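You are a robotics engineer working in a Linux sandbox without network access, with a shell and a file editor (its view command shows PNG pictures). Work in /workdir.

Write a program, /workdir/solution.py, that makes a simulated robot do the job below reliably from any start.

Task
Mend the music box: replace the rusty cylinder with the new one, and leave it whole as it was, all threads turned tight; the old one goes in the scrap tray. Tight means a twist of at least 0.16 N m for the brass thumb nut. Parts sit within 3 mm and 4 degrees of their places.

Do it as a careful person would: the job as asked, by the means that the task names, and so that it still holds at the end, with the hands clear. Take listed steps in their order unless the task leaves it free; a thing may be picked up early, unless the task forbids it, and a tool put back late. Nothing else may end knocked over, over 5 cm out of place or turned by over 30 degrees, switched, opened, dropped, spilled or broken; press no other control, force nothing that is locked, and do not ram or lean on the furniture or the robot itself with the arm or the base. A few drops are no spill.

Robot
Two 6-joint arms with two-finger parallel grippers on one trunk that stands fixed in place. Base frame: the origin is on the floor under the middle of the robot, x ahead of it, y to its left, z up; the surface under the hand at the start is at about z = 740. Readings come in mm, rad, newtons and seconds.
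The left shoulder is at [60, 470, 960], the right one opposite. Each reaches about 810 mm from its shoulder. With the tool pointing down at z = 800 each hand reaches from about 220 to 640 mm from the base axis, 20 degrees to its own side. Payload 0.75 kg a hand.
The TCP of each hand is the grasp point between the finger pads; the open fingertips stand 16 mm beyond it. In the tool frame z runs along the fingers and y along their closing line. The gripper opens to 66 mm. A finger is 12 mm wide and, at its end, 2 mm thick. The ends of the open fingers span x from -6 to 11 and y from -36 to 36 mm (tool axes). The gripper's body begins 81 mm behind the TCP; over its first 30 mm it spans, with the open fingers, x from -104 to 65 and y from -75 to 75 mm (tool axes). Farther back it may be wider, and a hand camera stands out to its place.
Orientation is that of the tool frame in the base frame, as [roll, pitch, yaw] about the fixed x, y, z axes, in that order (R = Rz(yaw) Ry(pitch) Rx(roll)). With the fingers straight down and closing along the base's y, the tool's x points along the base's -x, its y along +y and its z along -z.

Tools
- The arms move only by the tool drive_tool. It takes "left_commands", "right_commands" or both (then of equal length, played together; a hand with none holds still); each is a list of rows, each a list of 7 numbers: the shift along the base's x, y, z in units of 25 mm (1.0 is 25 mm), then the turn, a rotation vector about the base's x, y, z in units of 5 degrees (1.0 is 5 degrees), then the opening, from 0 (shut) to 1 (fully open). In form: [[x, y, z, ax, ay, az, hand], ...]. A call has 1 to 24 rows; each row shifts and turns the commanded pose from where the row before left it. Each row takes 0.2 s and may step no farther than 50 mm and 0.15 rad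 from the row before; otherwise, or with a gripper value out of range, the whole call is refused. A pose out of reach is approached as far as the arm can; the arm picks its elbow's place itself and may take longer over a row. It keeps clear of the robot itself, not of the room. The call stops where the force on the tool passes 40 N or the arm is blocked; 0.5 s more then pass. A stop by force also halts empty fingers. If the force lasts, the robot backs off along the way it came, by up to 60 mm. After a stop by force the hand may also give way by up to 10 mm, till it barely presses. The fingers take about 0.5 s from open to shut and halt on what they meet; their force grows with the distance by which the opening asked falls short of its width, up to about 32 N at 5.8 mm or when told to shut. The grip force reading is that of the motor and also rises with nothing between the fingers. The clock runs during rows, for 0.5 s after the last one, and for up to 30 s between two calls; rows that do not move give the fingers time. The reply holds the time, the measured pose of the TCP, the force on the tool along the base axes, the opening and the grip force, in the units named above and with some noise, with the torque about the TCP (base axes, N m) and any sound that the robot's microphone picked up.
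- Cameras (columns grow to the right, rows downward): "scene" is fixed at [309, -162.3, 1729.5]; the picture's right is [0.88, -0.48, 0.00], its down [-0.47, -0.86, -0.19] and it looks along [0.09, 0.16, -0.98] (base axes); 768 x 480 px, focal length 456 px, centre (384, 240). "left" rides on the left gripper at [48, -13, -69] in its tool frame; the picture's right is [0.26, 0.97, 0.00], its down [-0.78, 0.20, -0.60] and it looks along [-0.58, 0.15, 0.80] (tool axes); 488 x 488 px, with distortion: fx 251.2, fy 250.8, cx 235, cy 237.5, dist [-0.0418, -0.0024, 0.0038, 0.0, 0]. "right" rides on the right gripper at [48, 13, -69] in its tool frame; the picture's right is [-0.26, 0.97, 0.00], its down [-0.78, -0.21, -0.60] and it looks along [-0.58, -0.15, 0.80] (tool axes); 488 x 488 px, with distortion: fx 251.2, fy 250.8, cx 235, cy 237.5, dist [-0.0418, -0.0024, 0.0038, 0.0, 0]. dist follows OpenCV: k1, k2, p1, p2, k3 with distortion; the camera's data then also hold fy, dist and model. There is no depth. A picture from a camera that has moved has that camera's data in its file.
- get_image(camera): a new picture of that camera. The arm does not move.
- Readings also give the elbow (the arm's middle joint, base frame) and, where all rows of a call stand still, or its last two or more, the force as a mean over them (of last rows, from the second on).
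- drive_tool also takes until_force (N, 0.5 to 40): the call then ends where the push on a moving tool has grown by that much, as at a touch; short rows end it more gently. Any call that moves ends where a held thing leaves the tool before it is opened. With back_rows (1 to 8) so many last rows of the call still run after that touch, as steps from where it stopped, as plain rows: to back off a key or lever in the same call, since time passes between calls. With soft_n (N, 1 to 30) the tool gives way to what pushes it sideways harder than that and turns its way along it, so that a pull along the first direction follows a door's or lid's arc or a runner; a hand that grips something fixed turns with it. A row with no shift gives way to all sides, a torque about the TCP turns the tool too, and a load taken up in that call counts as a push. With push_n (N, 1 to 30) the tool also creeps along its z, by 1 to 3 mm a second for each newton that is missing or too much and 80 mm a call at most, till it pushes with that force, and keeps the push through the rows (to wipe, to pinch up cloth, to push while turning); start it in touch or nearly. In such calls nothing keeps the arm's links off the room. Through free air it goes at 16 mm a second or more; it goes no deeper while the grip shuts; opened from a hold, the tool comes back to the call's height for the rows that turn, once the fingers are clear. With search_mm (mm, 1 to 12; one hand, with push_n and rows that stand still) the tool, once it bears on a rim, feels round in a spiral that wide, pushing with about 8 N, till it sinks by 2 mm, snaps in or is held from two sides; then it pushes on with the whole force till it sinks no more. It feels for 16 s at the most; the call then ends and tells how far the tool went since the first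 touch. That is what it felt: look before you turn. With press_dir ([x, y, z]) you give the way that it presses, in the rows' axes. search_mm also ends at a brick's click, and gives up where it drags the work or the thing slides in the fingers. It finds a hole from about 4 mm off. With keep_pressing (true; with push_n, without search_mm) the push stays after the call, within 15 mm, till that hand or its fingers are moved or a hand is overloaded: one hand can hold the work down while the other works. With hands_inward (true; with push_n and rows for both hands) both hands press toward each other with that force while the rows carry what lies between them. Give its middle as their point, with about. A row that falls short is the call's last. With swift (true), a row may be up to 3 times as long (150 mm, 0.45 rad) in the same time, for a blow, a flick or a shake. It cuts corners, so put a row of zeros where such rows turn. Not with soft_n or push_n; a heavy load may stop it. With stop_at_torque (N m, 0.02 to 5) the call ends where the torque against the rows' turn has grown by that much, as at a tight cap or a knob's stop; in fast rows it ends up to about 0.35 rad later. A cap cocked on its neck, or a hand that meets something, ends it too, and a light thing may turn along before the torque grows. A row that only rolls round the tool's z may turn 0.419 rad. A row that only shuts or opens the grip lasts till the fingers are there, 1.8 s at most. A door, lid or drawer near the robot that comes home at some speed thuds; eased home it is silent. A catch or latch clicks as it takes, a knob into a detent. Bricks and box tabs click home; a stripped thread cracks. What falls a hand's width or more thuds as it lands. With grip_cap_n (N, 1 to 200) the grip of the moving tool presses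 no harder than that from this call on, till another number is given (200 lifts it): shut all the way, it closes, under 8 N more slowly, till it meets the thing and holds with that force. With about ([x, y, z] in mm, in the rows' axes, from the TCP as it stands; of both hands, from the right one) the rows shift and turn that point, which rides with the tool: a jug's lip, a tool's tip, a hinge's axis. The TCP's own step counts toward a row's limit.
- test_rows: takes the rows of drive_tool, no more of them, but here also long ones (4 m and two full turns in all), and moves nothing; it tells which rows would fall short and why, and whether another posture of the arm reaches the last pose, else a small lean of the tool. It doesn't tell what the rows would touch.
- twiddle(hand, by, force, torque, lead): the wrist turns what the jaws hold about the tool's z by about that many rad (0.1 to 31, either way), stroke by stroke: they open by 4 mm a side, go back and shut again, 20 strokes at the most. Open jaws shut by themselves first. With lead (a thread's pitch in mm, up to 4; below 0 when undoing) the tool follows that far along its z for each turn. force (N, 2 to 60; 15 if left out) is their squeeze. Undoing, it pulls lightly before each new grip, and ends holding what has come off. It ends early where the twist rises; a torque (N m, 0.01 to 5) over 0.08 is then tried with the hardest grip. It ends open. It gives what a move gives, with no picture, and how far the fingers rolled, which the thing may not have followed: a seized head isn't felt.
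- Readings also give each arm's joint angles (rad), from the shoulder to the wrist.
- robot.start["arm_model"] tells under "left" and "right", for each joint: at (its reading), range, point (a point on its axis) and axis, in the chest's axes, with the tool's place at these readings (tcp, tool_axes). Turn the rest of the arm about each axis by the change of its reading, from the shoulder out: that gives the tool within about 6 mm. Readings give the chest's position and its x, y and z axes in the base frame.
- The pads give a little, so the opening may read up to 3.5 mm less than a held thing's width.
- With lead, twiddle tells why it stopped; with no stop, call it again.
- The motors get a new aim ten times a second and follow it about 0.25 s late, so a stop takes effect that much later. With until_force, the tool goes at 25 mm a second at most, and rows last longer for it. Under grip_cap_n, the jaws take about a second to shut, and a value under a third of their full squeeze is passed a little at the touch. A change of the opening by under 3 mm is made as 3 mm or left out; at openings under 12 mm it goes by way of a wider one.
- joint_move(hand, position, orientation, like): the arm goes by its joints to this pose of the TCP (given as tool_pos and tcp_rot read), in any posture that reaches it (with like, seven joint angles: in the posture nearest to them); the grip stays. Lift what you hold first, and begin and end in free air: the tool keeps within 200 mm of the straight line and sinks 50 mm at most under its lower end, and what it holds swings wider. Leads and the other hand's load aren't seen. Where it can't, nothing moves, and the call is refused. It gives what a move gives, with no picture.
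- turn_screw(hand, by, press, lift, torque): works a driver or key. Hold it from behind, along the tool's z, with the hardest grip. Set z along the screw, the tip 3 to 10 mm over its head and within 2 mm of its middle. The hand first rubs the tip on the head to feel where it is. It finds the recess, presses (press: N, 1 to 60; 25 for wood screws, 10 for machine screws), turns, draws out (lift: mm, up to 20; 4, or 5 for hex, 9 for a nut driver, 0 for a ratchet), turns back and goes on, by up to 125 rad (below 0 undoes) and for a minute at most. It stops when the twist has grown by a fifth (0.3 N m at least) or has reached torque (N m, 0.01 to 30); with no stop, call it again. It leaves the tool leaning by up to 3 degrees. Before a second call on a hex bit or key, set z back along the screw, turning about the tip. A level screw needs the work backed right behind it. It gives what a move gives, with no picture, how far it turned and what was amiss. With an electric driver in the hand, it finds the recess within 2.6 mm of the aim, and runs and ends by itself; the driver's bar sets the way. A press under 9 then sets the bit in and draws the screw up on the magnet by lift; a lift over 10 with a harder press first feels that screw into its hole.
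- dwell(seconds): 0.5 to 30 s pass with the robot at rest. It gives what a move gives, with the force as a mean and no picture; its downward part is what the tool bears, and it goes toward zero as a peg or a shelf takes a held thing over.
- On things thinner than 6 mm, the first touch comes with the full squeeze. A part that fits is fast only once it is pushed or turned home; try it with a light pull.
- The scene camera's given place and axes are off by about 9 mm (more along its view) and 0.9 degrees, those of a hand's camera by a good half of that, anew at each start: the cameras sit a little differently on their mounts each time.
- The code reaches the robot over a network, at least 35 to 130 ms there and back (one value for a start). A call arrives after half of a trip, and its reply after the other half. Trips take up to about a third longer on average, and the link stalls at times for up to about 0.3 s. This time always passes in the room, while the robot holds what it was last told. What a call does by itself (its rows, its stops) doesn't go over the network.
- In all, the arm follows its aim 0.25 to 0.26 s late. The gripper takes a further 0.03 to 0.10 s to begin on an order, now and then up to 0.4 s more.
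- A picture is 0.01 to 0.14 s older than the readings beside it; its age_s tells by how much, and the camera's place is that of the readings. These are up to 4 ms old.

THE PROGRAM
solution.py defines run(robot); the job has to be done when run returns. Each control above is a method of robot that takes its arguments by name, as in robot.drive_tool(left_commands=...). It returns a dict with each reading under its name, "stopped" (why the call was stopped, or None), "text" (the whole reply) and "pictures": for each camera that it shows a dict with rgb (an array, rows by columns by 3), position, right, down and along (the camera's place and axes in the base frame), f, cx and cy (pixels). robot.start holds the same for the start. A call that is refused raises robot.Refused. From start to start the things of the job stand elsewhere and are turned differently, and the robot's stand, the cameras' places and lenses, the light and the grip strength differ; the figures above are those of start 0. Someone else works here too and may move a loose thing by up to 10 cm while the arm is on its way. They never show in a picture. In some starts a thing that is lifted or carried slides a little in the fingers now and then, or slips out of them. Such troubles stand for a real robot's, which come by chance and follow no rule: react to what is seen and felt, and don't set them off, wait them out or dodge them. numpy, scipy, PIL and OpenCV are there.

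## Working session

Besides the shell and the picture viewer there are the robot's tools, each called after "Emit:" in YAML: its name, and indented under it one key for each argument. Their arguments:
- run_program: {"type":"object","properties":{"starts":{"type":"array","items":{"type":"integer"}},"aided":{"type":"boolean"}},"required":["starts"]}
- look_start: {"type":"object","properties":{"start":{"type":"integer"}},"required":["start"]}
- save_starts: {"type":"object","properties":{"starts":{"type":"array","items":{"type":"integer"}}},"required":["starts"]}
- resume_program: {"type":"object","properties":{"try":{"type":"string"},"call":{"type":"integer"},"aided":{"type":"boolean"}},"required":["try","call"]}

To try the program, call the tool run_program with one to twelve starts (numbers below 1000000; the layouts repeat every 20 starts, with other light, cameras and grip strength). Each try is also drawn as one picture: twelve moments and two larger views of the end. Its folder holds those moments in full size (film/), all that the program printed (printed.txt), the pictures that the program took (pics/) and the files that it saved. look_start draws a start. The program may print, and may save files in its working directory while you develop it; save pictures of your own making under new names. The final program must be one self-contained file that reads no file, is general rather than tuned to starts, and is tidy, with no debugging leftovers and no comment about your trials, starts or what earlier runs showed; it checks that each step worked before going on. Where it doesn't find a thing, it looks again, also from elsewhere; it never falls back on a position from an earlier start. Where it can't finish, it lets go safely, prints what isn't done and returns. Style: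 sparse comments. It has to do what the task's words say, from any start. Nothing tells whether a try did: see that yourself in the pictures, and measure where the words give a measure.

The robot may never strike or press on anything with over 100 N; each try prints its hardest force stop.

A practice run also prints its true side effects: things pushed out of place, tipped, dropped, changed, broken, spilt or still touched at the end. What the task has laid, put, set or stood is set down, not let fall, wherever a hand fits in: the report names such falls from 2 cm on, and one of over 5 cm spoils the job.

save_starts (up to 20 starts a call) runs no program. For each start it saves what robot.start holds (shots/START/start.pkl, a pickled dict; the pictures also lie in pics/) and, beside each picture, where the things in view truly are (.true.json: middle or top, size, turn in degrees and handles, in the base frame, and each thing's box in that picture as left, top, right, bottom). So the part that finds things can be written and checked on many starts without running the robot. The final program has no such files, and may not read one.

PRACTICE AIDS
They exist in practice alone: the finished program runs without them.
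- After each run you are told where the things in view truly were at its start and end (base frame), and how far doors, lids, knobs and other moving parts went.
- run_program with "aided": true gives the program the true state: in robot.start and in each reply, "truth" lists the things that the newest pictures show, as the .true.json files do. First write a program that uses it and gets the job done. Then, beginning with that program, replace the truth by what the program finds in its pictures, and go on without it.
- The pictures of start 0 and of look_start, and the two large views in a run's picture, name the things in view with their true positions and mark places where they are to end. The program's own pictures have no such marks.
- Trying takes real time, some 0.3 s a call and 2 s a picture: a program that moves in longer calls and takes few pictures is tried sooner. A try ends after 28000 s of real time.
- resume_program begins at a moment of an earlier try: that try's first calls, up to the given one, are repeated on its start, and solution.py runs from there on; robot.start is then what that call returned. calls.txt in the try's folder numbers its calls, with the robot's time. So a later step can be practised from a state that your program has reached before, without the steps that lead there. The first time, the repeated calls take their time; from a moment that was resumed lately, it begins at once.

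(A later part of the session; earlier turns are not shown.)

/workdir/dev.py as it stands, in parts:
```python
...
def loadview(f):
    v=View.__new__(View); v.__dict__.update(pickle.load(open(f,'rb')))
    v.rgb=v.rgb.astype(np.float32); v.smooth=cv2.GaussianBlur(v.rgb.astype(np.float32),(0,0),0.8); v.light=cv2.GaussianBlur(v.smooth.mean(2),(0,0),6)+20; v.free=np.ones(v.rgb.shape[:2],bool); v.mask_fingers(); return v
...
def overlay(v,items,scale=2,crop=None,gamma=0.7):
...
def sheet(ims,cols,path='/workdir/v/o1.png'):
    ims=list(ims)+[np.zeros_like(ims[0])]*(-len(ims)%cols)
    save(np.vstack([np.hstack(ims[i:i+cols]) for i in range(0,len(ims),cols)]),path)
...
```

```bash
cd /workdir && cat > t51.py <<'E'
from dev import *
ims=[]
for i in (58,59,60,61):
    v=loadview('runs/070_start459/views/%03d.pkl'%i); ims.append(overlay(v,[],scale=1.3))
sheet(ims,2)
E
python3 t51.py; cat src/d_parts.py; cat sol_res.py; cat res.txt
```

```text
def case_shape():
    s = Shape().block((-118.5, 118.5), (-59.6, 59.6), (0, 37.5), 5).block((-112, 112), (-51.8, 51.8), (39, 45.2), 4)
    s.block((-33, 43), (-44, -2), (67.3, 69.3), 3).block((-33, 43), (-44, -24), (45, 67.3), 3)
    s.drum((-66, -28, 45), (-66, -28, 62), 16, gap=2.5).box((118, 143), (-20, 20), (2, 38))
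    for k in (-1, 0, 1):
        s.ring(np.array([5.1 + 27 * k, -34, 69.8]), 3.4)
    for k in (-1, 1):
        s.block(sorted((47 * k, 93.7 * k)), (0.3, 23.7), (45, 72), 3, foot=True)
        s.drum((82 * k, 12, 72), (82 * k, 12, 84), 3, (), 1.0)
    return s


def cover_shape():
    s = Shape().block((-119.1, 119.1), (-59.1, 59.1), (0, 70), 4, foot=True)
    s.solids, s.skin = [], s.skin[:0]
    for k in (-1, 1):
        s.box(sorted((113 * k, 119.1 * k)), (-59.1, 59.1), (0, 70))
        s.box((-119.1, 119.1), sorted((53 * k, 59.1 * k)), (0, 70))
        s.box(sorted((104 * k, 119.1 * k)), (-59.1, 59.1), (65, 70))
        s.box((-119.1, 119.1), sorted((44 * k, 59.1 * k)), (65, 70))
        s.frame(sorted((16 * k, 104 * k)), (-44, 44), 70, cut=7, gap=3)
    return s.box((-16, 16), (-59.1, 59.1), (65, 70)).drum((0, 0, 84), (0, 0, 91.5), 10, (1,), 1.0)


def bridge_shape():
    s = Shape().block((-53, 53), (-5.7, 5.7), (15.3, 23.5), foot=True)
    for k in (-1, 1):
        s.block(sorted((47.1 * k, 93.9 * k)), (-11.8, 11.8), (0.2, 4.6), foot=True)
        s.block(sorted((47.5 * k, 53 * k)), (-5.7, 5.7), (4.6, 23.5))
        s.ring(np.array([82 * k, 0, 4.8]), 3.5, gap=1.0)
    return s


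def nut_shape():
    s = Shape().drum((0, 0, 15.8), (0, 0, 26), 13.0, (0,), 1.0).drum((0, 0, 0), (0, 0, 15.8), 7.35, (0,), 1.0)
    s.solid(np.vstack([12.25 * spokes(2, 16) + 26.9 * UP, 20 * UP]))
    return s.ring(26.9 * UP, 12.25, gap=1.0).ring(26.9 * UP, 3.1, gap=0.6)


def cylinder_shape():
    s = Shape().drum((-33.2, 0, 0), (43.2, 0, 0), 12.9).drum((-45, 0, 0), (-39.8, 0, 0), 15.7)
    return s.drum((-58.5, 0, 0), (58.5, 0, 0), 3)


def tray_shape():
    s = Shape().box((-90, 90), (-50, 50), (0, 4)).frame((-94.5, 94.5), (-53.9, 53.9), 25, cut=14, gap=4)
    for out in spokes(2, 24):
        s.points.append(np.sign(out) * (80.5, 39.9, 0) + 14 * out + 25 * UP)
        s.tangents.append(np.cross(UP, out))
    for k in (-1, 1):
        s.box(sorted((92 * k, 94 * k)), (-54, 54), (0, 25)).box((-94, 94), sorted((52 * k, 54 * k)), (0, 25))
    return s


def fittings_shape():
    """The cradles and pegs that are fixed on the board."""
    s = Shape()
    for x, y in itertools.product((-80, -20), (-177, -283)):
        s.box((x - 11.5, x + 11.5), (y - 5, y + 5), (MAT_Z, MAT_Z + 25))
    for y in (-45, 45):
        s.box((-94, -86), (y - 4, y + 4), (MAT_Z, MAT_Z + 9))
    return s


def tipped(shape, roll=0.0, pitch=0.0):
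    """The pose in which a shape, turned like this, touches level ground about the origin."""
    R = rot([0, pitch, 0]) @ rot([roll, 0, 0])
    skin = shape.skin @ R.T
    return Pose((*-(skin.min(0) + skin.max(0))[:2] / 2, -skin[:, 2].min()), R)


def leaning(shape, rolls, pitches, highest):
    """Poses in which a fallen shape might lie on or against other things."""
    poses = [tipped(shape, *turn).raised(z) for *turn, z in itertools.product(rolls, pitches, range(0, 101, 20))]
    return [pose for pose in poses if pose(shape.skin)[:, 2].max() < highest]


CASE, COVER, BRIDGE, NUT, CYLINDER = case_shape(), cover_shape(), bridge_shape(), nut_shape(), cylinder_shape()
TRAY, FITTINGS = tray_shape(), fittings_shape()
TRUNK = Shape().box((60, 185), (-640, 640), (740, 812))
BACKDROP = Shape().solid([(x, y, z) for x, z in ((190, 740), (325, 1040), (345, 740)) for y in (-270, 270)])
COVER_SEAT, BRIDGE_SEAT = Pose((0, 0, 39)), Pose((0, 12, 72))
CYLINDER_SEAT = Pose((0, 12, 68.3), rot([-0.56, 0, 0]))
NUT_SEATS = [Pose((-82, 12, 77)), Pose((82, 12, 77))]
CASE_LEVELS, TRAY_FLOOR = (45.2, 71.0), 5.0
CRADLES = np.array([(-80, -230, MAT_Z + 21), (-20, -230, MAT_Z + 21)])
LYING = Pose((0, 0, 14.0), rot([0, 0.023, 0]))
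NUT_RESTS = [tipped(NUT, pitch=angle) for angle in (0, 1.231, np.pi / 2, np.pi)]
BRIDGE_RESTS = [Pose(), tipped(BRIDGE, 1.883), tipped(BRIDGE, np.pi)]
LEANING = {BRIDGE: leaning(BRIDGE, (0, 1.883, -1.883, np.pi), (0, 0.2, 0.4, 0.6), 110),
           CYLINDER: leaning(CYLINDER, [0], (0, 0.25, -0.25, 0.5, -0.5), 115),
           COVER: leaning(COVER, 0.2 * np.arange(-4, 5), (0, 0.17, 0.34, 0.5), 195)}
import sys; sys.path.insert(0,'/workdir')
from dev import *
def run(robot):
    tofile()
    L=[l.split() for l in open('/workdir/res.txt') if l.strip()]
    def dt(l): return abs(pickle.load(open(glob.glob(f'/workdir/runs/{l[0]}*/ck_{l[1]}.pkl')[0],'rb'))[2].cell.reading['t']-robot.start['t'])
    r,n,after,until=min(L,key=dt); say('resume',r,n)
    j=unck(f'{r}*/ck_{n}.pkl',robot)
    play(j,after,until)
066_start438 slid slid nut1
066_start435 mishap2 nut0 nut1
```

View /workdir/v/o1.png

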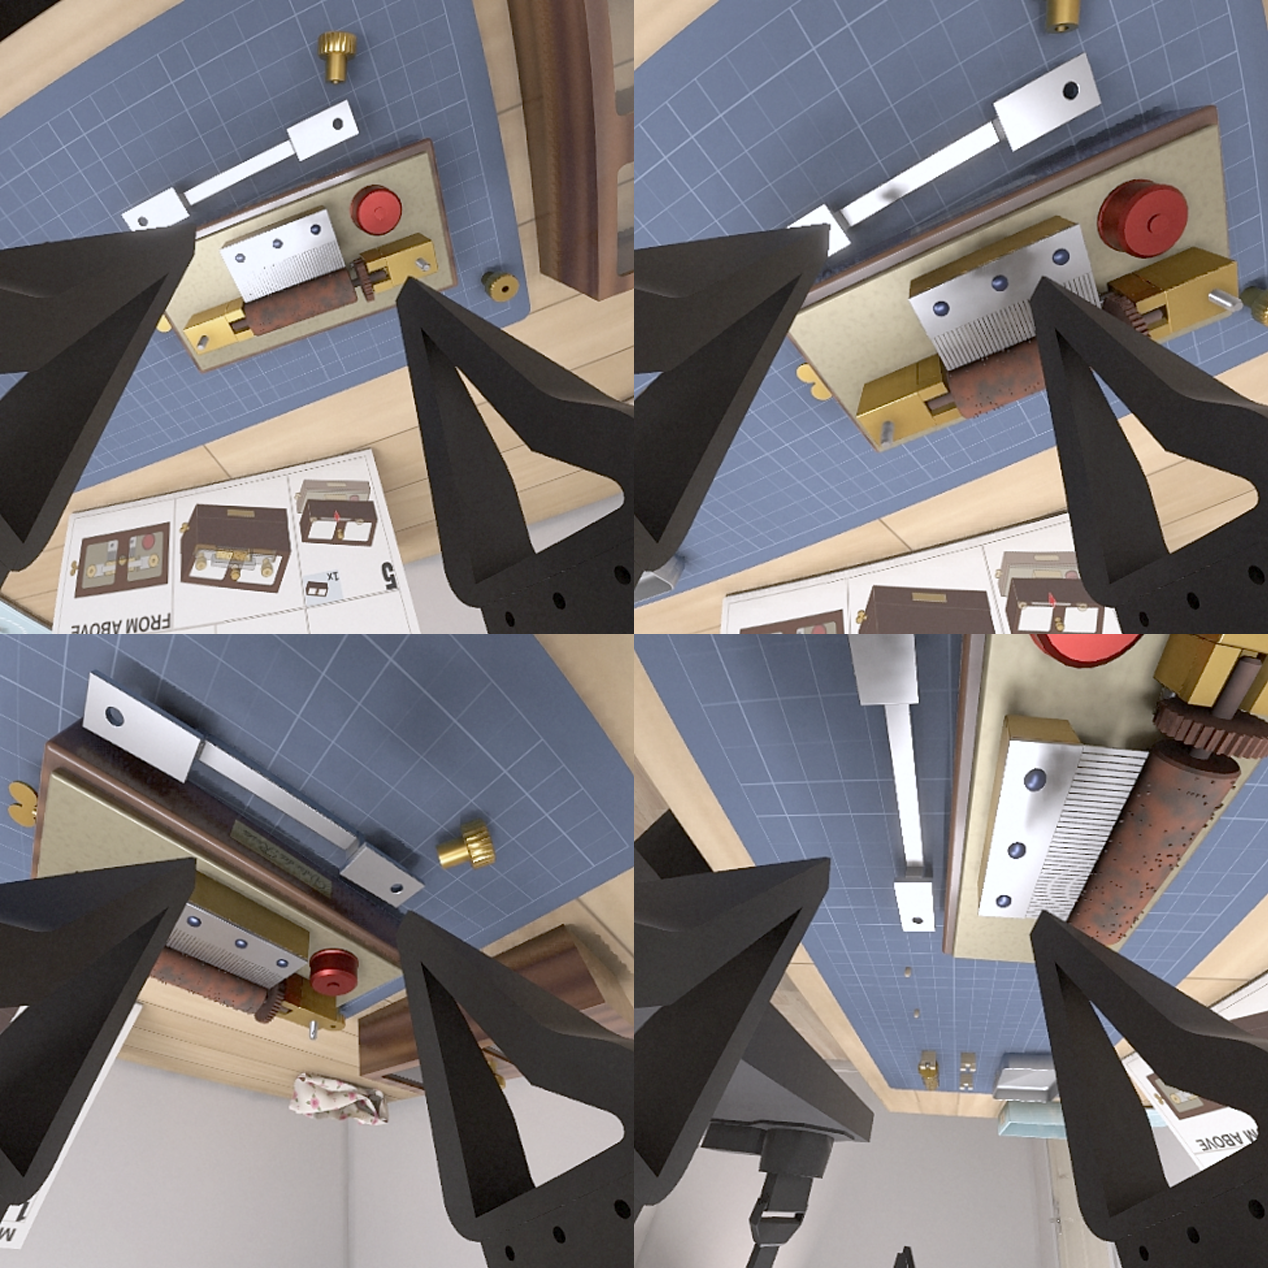

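```bash
cd /workdir && cat src/a_base.py | sed -n 1,269p
```

```text
import collections
import contextlib
import functools
import itertools

import cv2
import numpy as np
from scipy.spatial import ConvexHull, cKDTree
from scipy.spatial.transform import Rotation

TABLE_Z, MAT_Z = 740.0, 746.0
MAT_CENTRE = np.array([0.0, 10.0, MAT_Z])
MAT_HALF = np.array([180.0, 430.0])
MAT_COLOUR = np.array([0.88, 1.0, 1.3])
PITCH = 20.0
FULL_OPEN = 66.0
JOINTS = [0, 1, 3, 4, 5, 6]
UP = np.array([0.0, 0.0, 1.0])
FINGER = [(-2, 0, 16), (9, 0, 16), (-2, 3, 16), (9, 3, 16), (-10, 0, -20), (11, 0, -5), (12.5, 10, -5),
          (-12, 4, -50), (18, 3, -50), (18, 32, -45), (-12, 32, -45)]
KNUCKLE = list(itertools.product((-12, 19), (4, 60), (-33, -57))) + [(25, 4, -45), (25, 60, -45)]


class Failed(Exception):
    """A step could not be done."""


def rot(v):
    return cv2.Rodrigues(np.asarray(v, float))[0]


def rotvec(R):
    return Rotation.from_matrix(R).as_rotvec()


def unit(v):
    v = np.asarray(v, float)
    return v / np.maximum(np.linalg.norm(v, axis=-1, keepdims=True), 1e-12)


def wrap(a, period=2 * np.pi):
    return (a + period / 2) % period - period / 2


def nearest_rotation(M):
    u, _, vt = np.linalg.svd(np.asarray(M, float))
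    return u @ vt


class Pose:
    def __init__(self, p=(0, 0, 0), R=None):
        self.p = np.array(p, float)
        self.R = np.eye(3) if R is None else np.array(R, float)

    def __mul__(self, other):
        return Pose(self(other.p), self.R @ other.R)

    def __call__(self, points):
        return np.asarray(points, float) @ self.R.T + self.p

    def inv(self):
        return Pose(-self.p @ self.R, self.R.T)

    def moved(self, d):
        """Shifted by d[:3] and turned about its origin by d[3:], in the outer axes."""
        return Pose(self.p + d[:3], rot(d[3:]) @ self.R if len(d) > 3 else self.R)

    def raised(self, dz):
        return Pose(self.p + dz * UP, self.R)

    def minus(self, other):
        return np.r_[self.p - other.p, rotvec(self.R @ other.R.T)]

    @property
    def yaw(self):
        return np.arctan2(-self.R[0, 1], self.R[1, 1])

    @property
    def tilt(self):
        return np.arccos(np.clip(self.R[2, 2], -1, 1))


def flat(x, y, z, yaw=0.0):
    return Pose((x, y, z), rot(yaw * UP))


def hand_down(p, heading, lean=0.0):
    """Tool pose with the camera looking along heading; lean swings the fingers that way."""
    return Pose(p, rot(heading * UP) @ rot([0, -lean, 0]) @ np.diag([-1.0, 1.0, -1.0]))


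def off_mat(points):
    """How far points lie outside the board's border; below zero on the board."""
    return (np.abs(np.asarray(points)[..., :2] - MAT_CENTRE[:2]) - MAT_HALF).max(-1)


def ground(point):
    return TABLE_Z if off_mat(point) > 0 else MAT_Z


def finger_corners(opening):
    return [(np.array(part, float) + [0, opening / 2, 0]) * [1, side, 1]
            for side in (1, -1) for part in (FINGER, KNUCKLE)]


def white_balance(picture):
    """Gains that undo a camera's colour cast, going by the bluest stretch of the picture: the board."""
    c = cv2.GaussianBlur(np.asarray(picture['rgb'], np.float32), (0, 0), 2).reshape(-1, 3) + 1
    c = c[c.max(1) > 0.35 * c.mean()]
    blueness = np.log(c[:, 2] / c[:, 0])
    board = np.median(c[blueness > np.percentile(blueness, 96) - 0.12], axis=0)
    return np.clip(MAT_COLOUR * board[1] / board, 0.7, 1.4)


class View:
    """A picture with its lens and the camera's pose."""

    def __init__(self, picture, gains):
        self.rgb = np.minimum(gains * picture['rgb'], 255).astype(np.float32)
        self.f = np.array([picture['f'], picture.get('fy', picture['f'])], float)
        self.c = np.array([picture['cx'], picture['cy']], float)
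        self.dist = np.array(picture.get('dist', np.zeros(5)), float)
        axes = np.array([picture['right'], picture['down'], picture['along']], float).T
        self.given = self.pose = Pose(picture['position'], nearest_rotation(axes))
        self.smooth = cv2.GaussianBlur(self.rgb, (0, 0), 0.8)
        self.light = cv2.GaussianBlur(self.smooth.mean(2), (0, 0), 6) + 20
        self.free = np.ones(self.rgb.shape[:2], bool)
        self.tool, self.opening = None, FULL_OPEN

    def mask_fingers(self):
        mask = np.zeros(self.free.shape, np.uint8)
        for corners in finger_corners(self.opening):
            uv = self.project(self.tool((corners[:, None] + corners).reshape(-1, 3) / 2))
            cv2.fillConvexPoly(mask, cv2.convexHull(uv.astype(np.int32)), 1)
        self.free = cv2.dilate(mask, np.ones((7, 7), np.uint8)) == 0

    def project(self, points):
        q = (np.asarray(points, float) - self.pose.p) @ self.pose.R
        xy = q[..., :2] / np.maximum(q[..., 2:], 1e-3)
        x, y = xy[..., 0], xy[..., 1]
        r2 = np.minimum(x * x + y * y, 4.0)
        k1, k2, p1, p2, k3 = self.dist
        g = 1 + r2 * (k1 + r2 * (k2 + r2 * k3))
        u = x * g + 2 * p1 * x * y + p2 * (r2 + 2 * x * x)
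        v = y * g + p1 * (r2 + 2 * y * y) + 2 * p2 * x * y
        return np.clip(np.stack([u, v], -1) * self.f + self.c, -1e4, 1e4)

    def rays(self, uv):
        """Rays through pixels, in the camera's axes."""
        uv = np.asarray(uv, float)
        K = np.array([[self.f[0], 0, self.c[0]], [0, self.f[1], self.c[1]], [0, 0, 1]])
        n = cv2.undistortPointsIter(uv.reshape(-1, 1, 2), K, self.dist, None, None, (3, 20, 1e-8))
        return np.concatenate([n.reshape(uv.shape), np.ones(uv.shape[:-1] + (1,))], -1)

    def on_level(self, uv, z):
        d = self.rays(uv) @ self.pose.R.T
        return self.pose.p + d * ((z - self.pose.p[2]) / np.minimum(d[..., 2], -1e-3))[..., None]

    def contains(self, uv, margin=3):
        return np.all((uv >= margin) & (uv < np.array(self.free.shape[::-1]) - margin), axis=-1)

    def sees(self, uv):
        h, w = self.free.shape
        return self.contains(uv) & self.free[np.clip(uv[..., 1], 0, h - 1).astype(int),
                                             np.clip(uv[..., 0], 0, w - 1).astype(int)]

    def sample(self, uv, image=None):
        image = self.smooth if image is None else image
        m = uv.reshape(-1, uv.shape[-2], 2).astype(np.float32)
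        out = cv2.remap(image, m[..., 0], m[..., 1], cv2.INTER_LINEAR, borderMode=cv2.BORDER_REPLICATE)
        return out.reshape(uv.shape[:-1] + image.shape[2:])


def is_blue(c):
    r, g, b = c[..., 0], c[..., 1], c[..., 2]
    return (b > 1.2 * r + 2) & (b > 1.12 * g) & (g > 0.98 * r) & (b > 25)


def grid_points(view):
    """Points on the mat's printed lines: rays and normals of the planes through the lines."""
    g = cv2.GaussianBlur(np.log(view.rgb[..., :2].mean(2) + 12), (0, 0), 1.3)
    gx, gy = cv2.Sobel(g, -1, 1, 0) / 8, cv2.Sobel(g, -1, 0, 1) / 8
    xx, yy, xy = cv2.Sobel(g, -1, 2, 0) / 4, cv2.Sobel(g, -1, 0, 2) / 4, cv2.Sobel(g, -1, 1, 1) / 4
    root = np.hypot((xx - yy) / 2, xy)
    across, along = root - (xx + yy) / 2, np.abs((xx + yy) / 2 + root)
    angle = 0.5 * np.arctan2(-2 * xy, yy - xx)
    nx, ny = np.cos(angle), np.sin(angle)
    t = (gx * nx + gy * ny) / np.maximum(across, 1e-9)
    blue = is_blue(cv2.GaussianBlur(view.rgb, (0, 0), 1.5)) & view.free
    blue = cv2.erode(blue.astype(np.uint8), np.ones((5, 5), np.uint8), borderValue=0) > 0
    if blue.sum() < 500:
        return np.zeros((0, 3)), np.zeros((0, 3))
    ok = blue & (across > 3 * np.median(along[blue])) & (along < 0.6 * across)
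    ok &= (np.abs(t * nx) <= 0.55) & (np.abs(t * ny) <= 0.55)
    field = np.dstack([np.cos(2 * angle), np.sin(2 * angle), np.ones_like(g)]) * (ok * across)[..., None]
    field = cv2.GaussianBlur(field, (0, 0), 2.5)
    ok &= np.hypot(field[..., 0], field[..., 1]) > 0.75 * field[..., 2]
    _, labels, stats, _ = cv2.connectedComponentsWithStats(ok.astype(np.uint8))
    v, u = np.nonzero(ok & (stats[labels, 4] >= 5))
    if len(u) < 10:
        return np.zeros((0, 3)), np.zeros((0, 3))
    a = 0.5 * np.arctan2(field[v, u, 1], field[v, u, 0])
    uv = np.c_[u + (t * nx)[v, u], v + (t * ny)[v, u]]
    rays = view.rays(uv)
    return rays, unit(np.cross(rays, view.rays(uv + np.c_[-np.sin(a), np.cos(a)])))


def search_grid(rays, normals, guess):
    """Coarse camera pose from the lines' directions and spacing, nearest to the guess."""
    R = guess.R
    keep = unit(rays @ R.T)[:, 2] < -0.35
    rays, normals = rays[keep], normals[keep]
    rows = np.arange(len(rays))
    for scale in (0.2, 0.15, 0.1, 0.07, 0.05, 0.04, 0.04, 0.04):
        N = normals @ R.T
        k = (np.abs(N[:, 1]) < np.abs(N[:, 0])).astype(int)
        e, J = N[rows, k], np.cross(N, np.eye(3)[k])
        w = 1 / (1 + (e / scale) ** 2) ** 2
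        R = rot(-np.linalg.solve(J.T @ (J * w[:, None]) + np.eye(3), J.T @ (w * e))) @ R
    D = unit(rays @ R.T)
    slope, w = D[rows, 1 - k] / -D[:, 2], D[:, 2] ** 4 * (np.abs(e) < 0.12)
    heights = guess.p[2] - MAT_Z + np.arange(-35, 35, 0.5)
    Z = np.array([np.exp(2j * np.pi * heights[:, None] * slope[k != j] / PITCH) @ w[k != j] for j in (0, 1)])
    i = np.abs(Z).sum(0).argmax()
    xy = guess.p[:2] + wrap(-np.angle(Z[:, i]) * PITCH / (2 * np.pi) - guess.p[:2], PITCH)
    return Pose((*xy, heights[i] + MAT_Z), R)


def fit_grid(rays, normals, pose, prior, prior_info, focal):
    """Refines a camera pose on the grid; gives it with its information and the inliers."""
    N = normals @ pose.R.T
    keep = (unit(rays @ pose.R.T)[:, 2] < -0.3) & (np.abs(N[:, :2]).min(1) < 0.15)
    rays, k = rays[keep], (np.abs(N[keep, 1]) > np.abs(N[keep, 0])).astype(int)
    if len(rays) < 60:
        return pose, np.zeros((6, 6)), 0, 0.0
    rows = np.arange(len(rays))
    for scale in (6, 4, 3, 2, 1.5, 1, 0.7, 0.5, 0.5, 0.5):
        D, h = rays @ pose.R.T, pose.p[2] - MAT_Z
        line = np.round((pose.p[k] - h * D[rows, k] / D[:, 2]) / PITCH) * PITCH
        N = np.zeros((len(rays), 3))
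        N[rows, k], N[:, 2] = h, line - pose.p[k]
        gain = focal / np.linalg.norm((N @ pose.R)[:, :2], axis=1)
        e = (N * D).sum(1) * gain
        J = np.c_[np.zeros((len(rays), 2)), D[rows, k], np.cross(D, N)]
        J[rows, k] = -D[:, 2]
        J *= gain[:, None]
        spacing = -PITCH * D[:, 2] * gain
        w = 0.25 * (spacing > 6) / (1 + (e / np.clip(spacing / 6, 0.3, scale)) ** 2) ** 2
        info, pull = J.T @ (J * w[:, None]), J.T @ (w * e)
        pose = pose.moved(-np.linalg.solve(info + prior_info, pull + prior_info @ pose.minus(prior)))
    inliers = np.abs(e) < 0.8
    return pose.moved(-np.linalg.solve(info + 0.02 * prior_info, pull)), info, inliers.sum(), inliers.mean()


def mat_offset(view):
    """Whole grid steps by which to shift a view so that the board's border fits, and how much of it shows."""
    steps = PITCH * np.array(list(itertools.product(range(-10, 11), range(-18, 19), [0])))
    counts = np.zeros((2, len(steps)))
    for axis, side in itertools.product((0, 1), (-1, 1)):
        out, half = side * np.eye(3)[axis], MAT_HALF[1 - axis]
        border = (MAT_CENTRE + out * MAT_HALF[axis]
                  + np.arange(15 - half, half - 10, 10)[:, None] * np.eye(3)[1 - axis]) - steps[:, None]
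        uv = [view.project(border + gap * out) for gap in (-6, 7)]
        inner, outer = [view.sample(a) + 1 for a in uv]
        redder = outer[..., 0] / outer[..., 2] > np.maximum(1.6 * inner[..., 0] / inner[..., 2], 1.05)
        steep = unit(border - view.pose.p)[..., 2] < -0.45
        counts[axis] += (view.sees(uv[0]) & view.sees(uv[1]) & steep & is_blue(inner) & redder).sum(1)
    best = np.sqrt(counts).sum(0).argmax()
    return steps[best], 10 * counts[:, best].min()
```

```bash
cd /workdir && cat src/b_arm.py
```

```text
CAMERA_MOUNT = {
    'left': Pose((47.5, -12.8, -70.0), nearest_rotation(
        [[0.255, -0.776, -0.577], [0.967, 0.205, 0.152], [0.0, -0.596, 0.803]])),
    'right': Pose((47.5, 12.8, -69.2), nearest_rotation(
        [[-0.256, -0.776, -0.576], [0.967, -0.205, -0.154], [0.001, -0.596, 0.803]])),
}
# Errors of an arm: joint zeros, foot, camera mount, sag, and a remainder that depends on the posture.
ERROR_SD = np.r_[0.015, 0.01, 0.01, 0.06, 0.03, 0.04, 8, 8, 4, 0.004, 0.006, 0.02,
                 5, 5, 5, 0.007, 0.007, 0.007, 0.005, 0.005, 0.5, 0.5, 0.4, 0.0015, 0.0015, 0.001]
FRICTION_BAND = np.array([3.2, 12.0, 9.0, 2.0, 3.5, 3.0]) * 1e-3
DROOP = np.array([0, -14.0, -8.0, 0, 0, 0]) * 1e-3
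LEAST_STEP = np.array([1.0, 3.0, 3.0, 1.5, 1.5, 1.5]) * 1e-3
# Outlines of an open finger's end: the tip's edge, the pad's front edge, the back.
FINGER_FAR = [((0, 0, 15.25), (7.5, 0, 15.25)), ((-2.45, 0, 13), (-9.7, 0, -20)), ((8.4, 2.5, 13), (12.1, 10, -5))]
FINGER_NEAR = [((0, 0, 14.45), (7.5, 0, 14.1)), ((-1.6, 0, 13), (-4.15, 0, -20)), ((8.6, 2.5, 13), (12.35, 10, -5))]


class Arm:
    def __init__(self, cell, name):
        self.cell, self.name = cell, name
        start = cell.reading
        model = start['arm_model'][name]
        chest = Pose(start['chest position'], nearest_rotation(np.array(start['chest axes']).T))
        self.zero = np.array(model['at'])[JOINTS]
        self.limits = np.array(model['range'])[JOINTS]
        self.points = chest(np.array(model['point'])[JOINTS])
        self.axes = unit(np.array(model['axis'])[JOINTS]) @ chest.R.T
        self.home = chest * Pose(model['tcp'], nearest_rotation(np.array(model['tool_axes']).T))
        self.errors, self.cov = np.zeros(26), np.diag(ERROR_SD ** 2)
        self.q = self.zero.copy()
        self.bias = np.zeros(6)
        self.read()
        self.q_seen, self.slack = self.q.copy(), np.zeros(6)
        self.grip = 1.0
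        self.axis, self.axis_samples = -UP, 0
        self.gains = white_balance(start['pictures'][name])
        self.view = View(start['pictures'][name], self.gains)

    def get(self, what):
        return self.cell.reading[f'{self.name}_{what}']

    @property
    def opening(self):
        return float(self.get('opening'))

    @property
    def force(self):
        return self.cell.base.R @ self.get('force')

    def read(self):
        self.read_pose = Pose(self.get('tool_pos'), Rotation.from_euler('xyz', self.get('tcp_rot')).as_matrix())
        self.q = self.solve(self.read_pose.moved(self.bias), np.array(self.get('joint angles'))[JOINTS], self.chain)

    def chain(self, q):
        """Nominal tool pose in the base frame, and its Jacobian."""
        link, axes, points = Pose(), [], []
        for axis, point, angle in zip(self.axes, self.points, q - self.zero):
            axes.append(link.R @ axis)
            points.append(link(point))
            R = rot(axis * angle)
            link = link * Pose(point - R @ point, R)
        tool, axes = link * self.home, np.array(axes)
        return tool, np.vstack([np.cross(axes, tool.p - np.array(points)).T, axes.T])

    def true_chain(self, q, errors=None):
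        """True tool pose in the mat's frame, and its Jacobian."""
        x = self.errors if errors is None else errors
        lever = self.chain(q)[1][2] / 400
        tool, J = self.chain(q + x[:6] + np.r_[0, x[18:20] * lever[1:3], 0, 0, 0])
        foot = Pose(self.points[1])
        frame = self.cell.base * foot.moved(x[6:12]) * foot.inv()
        return (frame * tool).moved(x[20:]), np.vstack([frame.R @ J[:3], frame.R @ J[3:]])

    def mount(self, errors=None):
        return CAMERA_MOUNT[self.name].moved((self.errors if errors is None else errors)[12:18])

    @property
    def pose(self):
        return self.true_chain(self.q)[0]

    @property
    def aim(self):
        """The commanded joints. Each trails its command by its droop and its slack."""
        return self.q + DROOP + self.slack

    @property
    def foot(self):
        return self.cell.base(self.points[1] + self.errors[6:9])[:2]

    def stretch(self, pose):
        """How far the wrist is from the shoulder with the tool at this pose."""
        return np.linalg.norm(pose((0, 0, -200)) - self.cell.base(self.points[1] + self.errors[6:9]))

    def bearing(self, point):
        return np.arctan2(*(point[:2] - self.foot)[::-1])

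    def solve(self, pose, q, chain):
        q = q.copy()
        for _ in range(40):
            tool, J = chain(q)
            e = pose.minus(tool)
            if np.abs(e * [1, 1, 1, 200, 200, 200]).max() < 0.005:
                break
            W = np.array([1, 1, 1, 200, 200, 200])[:, None] * J
            step = np.linalg.solve(W.T @ W + 20 * np.eye(6), W.T @ (e * [1, 1, 1, 200, 200, 200]))
            q += step / max(1.0, np.abs(step).max() / 0.4)
            q[2] = max(q[2], 0.1)
        return q

    def joints_for(self, pose):
        """Joint readings that bring the true tool to this pose, or None if out of reach."""
        if self.stretch(pose) > 600:
            return None
        turn = (-1 if self.name == 'left' else 1) * wrap(self.bearing(pose.p) - self.cell.base.yaw)
        seed = np.array([turn, 0.5, 1.5, 0.0, 1.1, turn])
        tool, J = self.true_chain(seed)
        seed[5] += wrap(pose.yaw - tool.yaw) * np.sign(J[5, 5])
        q = self.solve(pose, seed, self.true_chain)
        q[5] = wrap(q[5])
        miss = pose.minus(self.true_chain(q)[0])
        inside = np.all(q > self.limits[:, 0] + 0.06) and np.all(q < self.limits[:, 1] - 0.06)
        return q if inside and q[2] > 0.4 and np.linalg.norm(miss[:3]) < 0.5 else None

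    def call(self, method, **arguments):
        self.cell.reading = getattr(self.cell.robot, method)(**arguments)
        self.read()
        return self.cell.reading

    def drive(self, rows, **options):
        rows = [[float(v) for v in row] + [float(self.grip)] for row in rows]
        reply = self.call('drive_tool', **{f'{self.name}_commands': rows}, **options)
        for row in rows:
            self.axis = rot(np.radians(5) * np.array(row[3:6])) @ self.axis
        if reply['stopped']:
            self.slack, self.axis_samples = np.zeros(6), 0
        return reply['stopped']

    def refine_axis(self):
        """The commanded tool's axis follows from the rows played, and from the joints as a mean over free moves."""
        off = self.chain(self.aim)[0].R[:, 2] - self.axis
        self.axis_samples = min(self.axis_samples + 1, 7) if np.linalg.norm(off) < 0.035 else 1
        self.axis = unit(self.axis + off / self.axis_samples)

    def stay(self, rows, **options):
        """Plays rows that leave the wrist's command where it is. The joints may yet creep toward it."""
        aim = self.aim
        stopped = self.drive(rows, **options)
        if not stopped:
            self.slack = aim - self.q - DROOP
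        return stopped

    def rest(self, rows=2, **options):
        return self.stay(np.zeros((rows, 6)), **options)

    def follow(self, path, loaded=False, **options):
        """Plays commanded poses (base frame); tells why it stopped, if it did."""
        before, aim = self.q.copy(), self.chain(self.aim)[0]
        path = split_steps(aim, path)
        for i in range(0, len(path), 24):
            part, last = path[i:i + 24], self.q.copy()
            rows = [b.minus(a) / np.r_[[25.0] * 3, [np.radians(5)] * 3] for a, b in zip([aim] + part, part)]
            stopped = self.drive(rows, **options)
            if stopped:
                return stopped
            aim = part[-1]
        lag = self.solve(aim, self.q, self.chain) - self.q - DROOP
        moved = self.q - (last if len(path) % 24 > 3 else before)
        self.slack = lag if loaded else np.where(np.abs(moved) > 2 * LEAST_STEP, FRICTION_BAND * np.sign(moved),
                                                 np.clip(lag, -FRICTION_BAND, FRICTION_BAND))
        if not loaded and len(path) > 2:
            self.refine_axis()
        return None

    def nudge(self, d):
        """Shifts and turns the command by d, on top of whatever it leads the tool by."""
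        aim, step = self.aim, self.solve(self.pose.moved(d), self.q, self.true_chain) - self.q
        n = int(np.linalg.norm(d[:3]) / 6) + 1
        return self.follow([self.chain(aim + step * (i + 1) / n)[0] for i in range(n)], loaded=True)

    def relax(self):
        """Takes the command back to where the tool is, so that it presses on nothing."""
        self.follow([self.chain(self.q + DROOP)[0]], loaded=True)

    def steer(self, goal, step=25.0, turn=0.13, **options):
        """Goes straight to these joint readings, leading each joint by its friction."""
        change = goal - self.q
        lead = DROOP + FRICTION_BAND * np.sign(change) * (np.abs(change) > LEAST_STEP / 2)
        a, b = self.chain(self.q)[0], self.chain(goal)[0]
        sweep = np.linalg.norm(b.minus(a)[3:]) if abs(change[5]) < 2 else np.abs(change[[0, 4, 5]]).sum()
        n = int(np.ceil(max(np.linalg.norm(b.p - a.p) / step, sweep / turn, 1)))
        pace = np.r_[0.4, np.ones(n - 1), 0.5, 0.15] if n > 2 else np.ones(n)
        path = []
        for t in np.cumsum(pace) / pace.sum():
            between = self.q + t * change
            q = self.solve(Pose(a.p + t * (b.p - a.p), self.chain(between)[0].R), between, self.chain)
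            path.append(self.chain(q + lead)[0])
        return self.follow(path, **options)

    def move(self, pose, **options):
        goal = self.joints_for(pose)
        if goal is None:
            raise Failed(f'the {self.name} hand cannot reach {np.round(pose.p)}')
        return self.steer(goal, **options)

    def roll(self, angle, step=0.4, **options):
        """Turns the tool about its own axis, counterclockwise as seen from behind it."""
        n = int(np.ceil(abs(angle) / step))
        row = np.r_[0, 0, 0, -self.axis * angle / n / np.radians(5)]
        for i in range(0, n, 24):
            stopped = self.stay([row] * min(n - i, 24), **options)
            if stopped:
                return stopped
            self.slack[5] = FRICTION_BAND[5] * np.sign(angle)
        return None

    def set_grip(self, width, **options):
        self.grip = float(np.clip(width / FULL_OPEN, 0, 1))
        self.rest(1, **options)

    def absorb(self, H, residual, noise):
        gain = self.cov @ H.T @ np.linalg.inv(H @ self.cov @ H.T + noise)
        self.errors += gain @ residual
        self.cov -= gain @ H @ self.cov
        self.cov = (self.cov + self.cov.T) / 2

    def camera(self, q, errors=None):
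        return self.true_chain(q, errors)[0] * self.mount(errors)

    def camera_slopes(self, q):
        pose = self.camera(q)
        return np.array([self.camera(q, self.errors + 1e-3 * s).minus(pose) for s in np.diag(ERROR_SD)]).T / (
            1e-3 * ERROR_SD)

    def snap(self):
        view = View(self.cell.robot.get_image(camera=self.name)['pictures'][self.name], self.gains)
        tool = view.given * CAMERA_MOUNT[self.name].inv()
        view.q = self.solve(tool, self.q, self.chain)
        view.tool, view.opening = tool * CAMERA_MOUNT[self.name] * self.mount().inv(), self.opening
        view.mask_fingers()
        self.bias += 0.3 * (tool.minus(self.read_pose) - self.bias)
        self.q = view.q.copy()
        return view

    def forget(self, q):
        """Lets the part of the errors that depends on the posture fade, as the arm has moved."""
        keep = np.exp(-np.linalg.norm(q - self.q_seen) / 0.6 - 0.03)
        fade = np.r_[np.ones(20), np.full(6, keep)]
        self.errors *= fade
        self.cov = self.cov * np.outer(fade, fade) + np.diag((1 - fade ** 2) * ERROR_SD ** 2)
        self.cov[[6, 7, 11], [6, 7, 11]] += np.array([0.05, 0.05, 1e-4]) ** 2
        self.q_seen = q

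    def learn(self, view, measured, info):
        noise = np.linalg.inv(info + 1e-9 * np.eye(6)) + np.diag([0.1, 0.1, 0.1, 4e-4, 4e-4, 4e-4]) ** 2
        errors, cov = self.errors.copy(), self.cov.copy()
        for _ in range(2):
            H = self.camera_slopes(view.q)
            residual = measured.minus(self.camera(view.q)) + H @ (self.errors - errors)
            self.errors, self.cov = errors.copy(), cov.copy()
            self.absorb(H, residual, noise)

    def look(self, view=None):
        """Takes a picture, finds the camera's true pose on the mat's grid, and learns from it."""
        view = view or self.snap()
        self.forget(view.q)
        guess, H = self.camera(view.q), self.camera_slopes(view.q)
        spread = H @ self.cov @ H.T + np.diag([1.5, 1.5, 1.5, 0.005, 0.005, 0.005]) ** 2
        rays, normals = grid_points(view)
        fit = (guess, None, 0, 0.0)
        if len(rays) > 100:
            fit = fit_grid(rays, normals, guess, guess, np.linalg.inv(spread), view.f[0])
            if fit[3] < 0.8 and len(rays) > 500:
                coarse = search_grid(rays, normals, guess)
                other = fit_grid(rays, normals, coarse, guess, np.linalg.inv(spread) / 25, view.f[0])
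                fit = max(fit, other, key=lambda item: item[2])
        measured, info, count, share = fit
        if count > 100 and share > 0.7:
            jump = measured.minus(guess)
            if jump @ np.linalg.solve(H @ self.cov @ H.T + np.linalg.inv(info + 1e-9 * np.eye(6)), jump) > 40:
                self.cov[20:, 20:] += np.diag(jump ** 2)
            self.learn(view, measured, info)
        view.tool = self.true_chain(view.q)[0]
        view.pose = view.tool * self.mount()
        self.view = view
        return view

    def calibrate_mount(self, view, image, least):
        """Finds where the camera sits on the hand from the outlines of the open fingers."""
        grey = np.log(image.mean(2) + 25)
        points, owners = [], []
        for side in (1, -1):
            lines = FINGER_NEAR if (side < 0) == (self.name == 'left') else FINGER_FAR
            for (a, b), n in zip(lines, (8, 24, 20)):
                points.append((np.linspace(a, b, n) + [0, self.opening / 2, 0]) * [1, side, 1])
                owners.append([3, side * (self.opening / 2 + 2), 4])

        def outline(shift):
            view.pose = self.mount().moved(shift)
            uv = [view.project(p) for p in points]
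            normals = [unit((a[-1] - a[0])[::-1] * [-1, 1]) for a in uv]
            normals = [n * np.sign(n @ (a.mean(0) - view.project(o))) for n, a, o in zip(normals, uv, owners)]
            return np.vstack(uv), np.vstack([np.tile(n, (len(a), 1)) for n, a in zip(normals, uv)])

        world_pose = view.pose
        normals, shift = outline(np.zeros(3))[1][::3], np.zeros(3)
        for size, blur in ((2.0, 5), (0.5, 2)):
            shifts = shift + size * np.array(list(itertools.product(range(-11, 12), repeat=3)))
            uv = view.project(np.vstack(points)[::3] - shifts[:, None])
            contrast = view.sample(uv + blur * normals, grey) - view.sample(uv - blur * normals, grey)
            shift = shifts[np.clip(contrast, -0.3, 0.3).mean(1).argmax()]
        shift, prior = np.r_[shift, 0, 0, 0], np.diag([0, 0, 0, 1, 1, 1] / ERROR_SD[12:18] ** 2) + 0.01 * np.eye(6)
        for reach in (5, 4, 3, 2, 2):
            uv, normals = outline(shift)
            J = np.stack([((outline(shift + d * 1e-3)[0] - uv) * normals).sum(1) * 1e3 for d in np.eye(6)], -1)
            steps = np.arange(-reach, reach + 0.01, 0.25)
            profile = view.sample(uv[:, None] + steps[:, None] * normals[:, None], image).mean(2)
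            slope = cv2.GaussianBlur(np.gradient(profile, axis=1), (9, 1), 2)
            e = steps[slope.argmax(1)]
            w = (slope.max(1) > 1) / (1 + (e / (0.3 * reach)) ** 2) ** 2
            info = J.T @ (J * w[:, None])
            shift = shift + np.linalg.solve(info + prior, J.T @ (w * e) - prior @ shift)
        view.pose = world_pose
        good = (np.abs(e) < 0.8) & (slope.max(1) > 1)
        if good.mean() < least or min(good[:52].mean(), good[52:].mean()) < 0.4:
            return False
        noise = np.linalg.inv(info / 4 + 1e-3 * prior) + np.diag([0.3, 0.25, 0.4, 0, 0, 0]) ** 2
        self.absorb(np.eye(26)[12:18], shift, noise)
        return True


def split_steps(start, path):
    out = []
    for pose in path:
        d = pose.minus(start)
        n = int(np.ceil(max(np.linalg.norm(d[:3]) / 48, np.linalg.norm(d[3:]) / 0.145, 1)))
        out += [start.moved(d * (i + 1) / n) for i in range(n)]
        start = pose
    return out


class Cell:
    """The robot with its two arms, located on the mat. The mat's grid is the world frame."""

    def __init__(self, robot):
        self.robot, self.reading = robot, robot.start
        self.base = Pose((-400, -40, 0))
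        self.arms = self.left, self.right = Arm(self, 'left'), Arm(self, 'right')

    def locate(self):
        """Looks at the board with each hand to place the robot on it, and calibrates the hand cameras."""
        views = []
        for arm, side in ((self.left, 1), (self.right, -1)):
            brightest, placed = arm.view.smooth, []
            for n, (x, y, z) in enumerate(((280, 340, 1030), (300, 230, 1040), (260, 400, 1060), (330, 170, 1000),
                                           (330, 300, 980))):
                arm.move(self.base * hand_down((x, side * y + 40, z), 0, -0.2))
                arm.rest()
                view = arm.snap()
                brightest = np.maximum(brightest, view.smooth)
                placed += [view] if self.place(arm, view) else []
                if n and placed and arm.calibrate_mount(view, brightest, 0.9 - 0.1 * n):
                    break
            else:
                raise Failed(f'the {arm.name} hand does not find the craft board')
            if arm is self.left:
                self.base = self.base.moved(np.r_[(placed[0].pose.p - arm.camera(placed[0].q).p)[:2], 0])
            for view in placed:
                arm.forget(view.q)
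                arm.learn(view, view.pose, view.info)
                view.tool = view.pose * arm.mount().inv()
                view.mask_fingers()
            views += placed
        return views

    def place(self, arm, view):
        """Finds a camera's pose from the board's grid and border alone."""
        rays, normals = grid_points(view)
        if len(rays) < 500:
            return False
        guess = arm.camera(view.q)
        view.pose, view.info, _, share = fit_grid(
            rays, normals, search_grid(rays, normals, guess), guess, np.eye(6) * 1e-3, view.f[0])
        shift, border = mat_offset(view)
        view.pose = view.pose.moved(shift)
        return share > 0.8 and border > 50 and (arm is self.left or np.abs(view.pose.p - guess.p).max() < 70)

    def follow_board(self, arm, view, moved):
        """Finds how much of a hand's move the board has shared. Gives the robot's shift in the board's frame."""
        guess = arm.camera(view.q)
        rays, normals = grid_points(view)
        loose = np.diag(1 / np.array([8, 8, 1.5, 0.005, 0.005, 0.03]) ** 2)
        trail = -moved * np.linspace(0, 1, int(np.linalg.norm(moved) / 4) + 2)[:, None]
        fits = [fit_grid(rays, normals, guess.moved(d), guess.moved(d), loose, view.f[0]) for d in trail[::2]]
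        jumps = [fit[0].minus(guess) for fit in fits if fit[2] > 200 and fit[3] > 0.8]
        jump = min(jumps, key=lambda d: np.linalg.norm(d[:3] - trail, axis=1).min() + np.linalg.norm(d) / 10,
                   default=np.zeros(6))
        if np.linalg.norm(jump[:2]) < 1.5 and abs(jump[5]) < 0.006:
            return Pose()
        shift = guess.moved(jump * (1, 1, 0, 0, 0, 1)) * guess.inv()
        self.base = shift * self.base
        return shift
```

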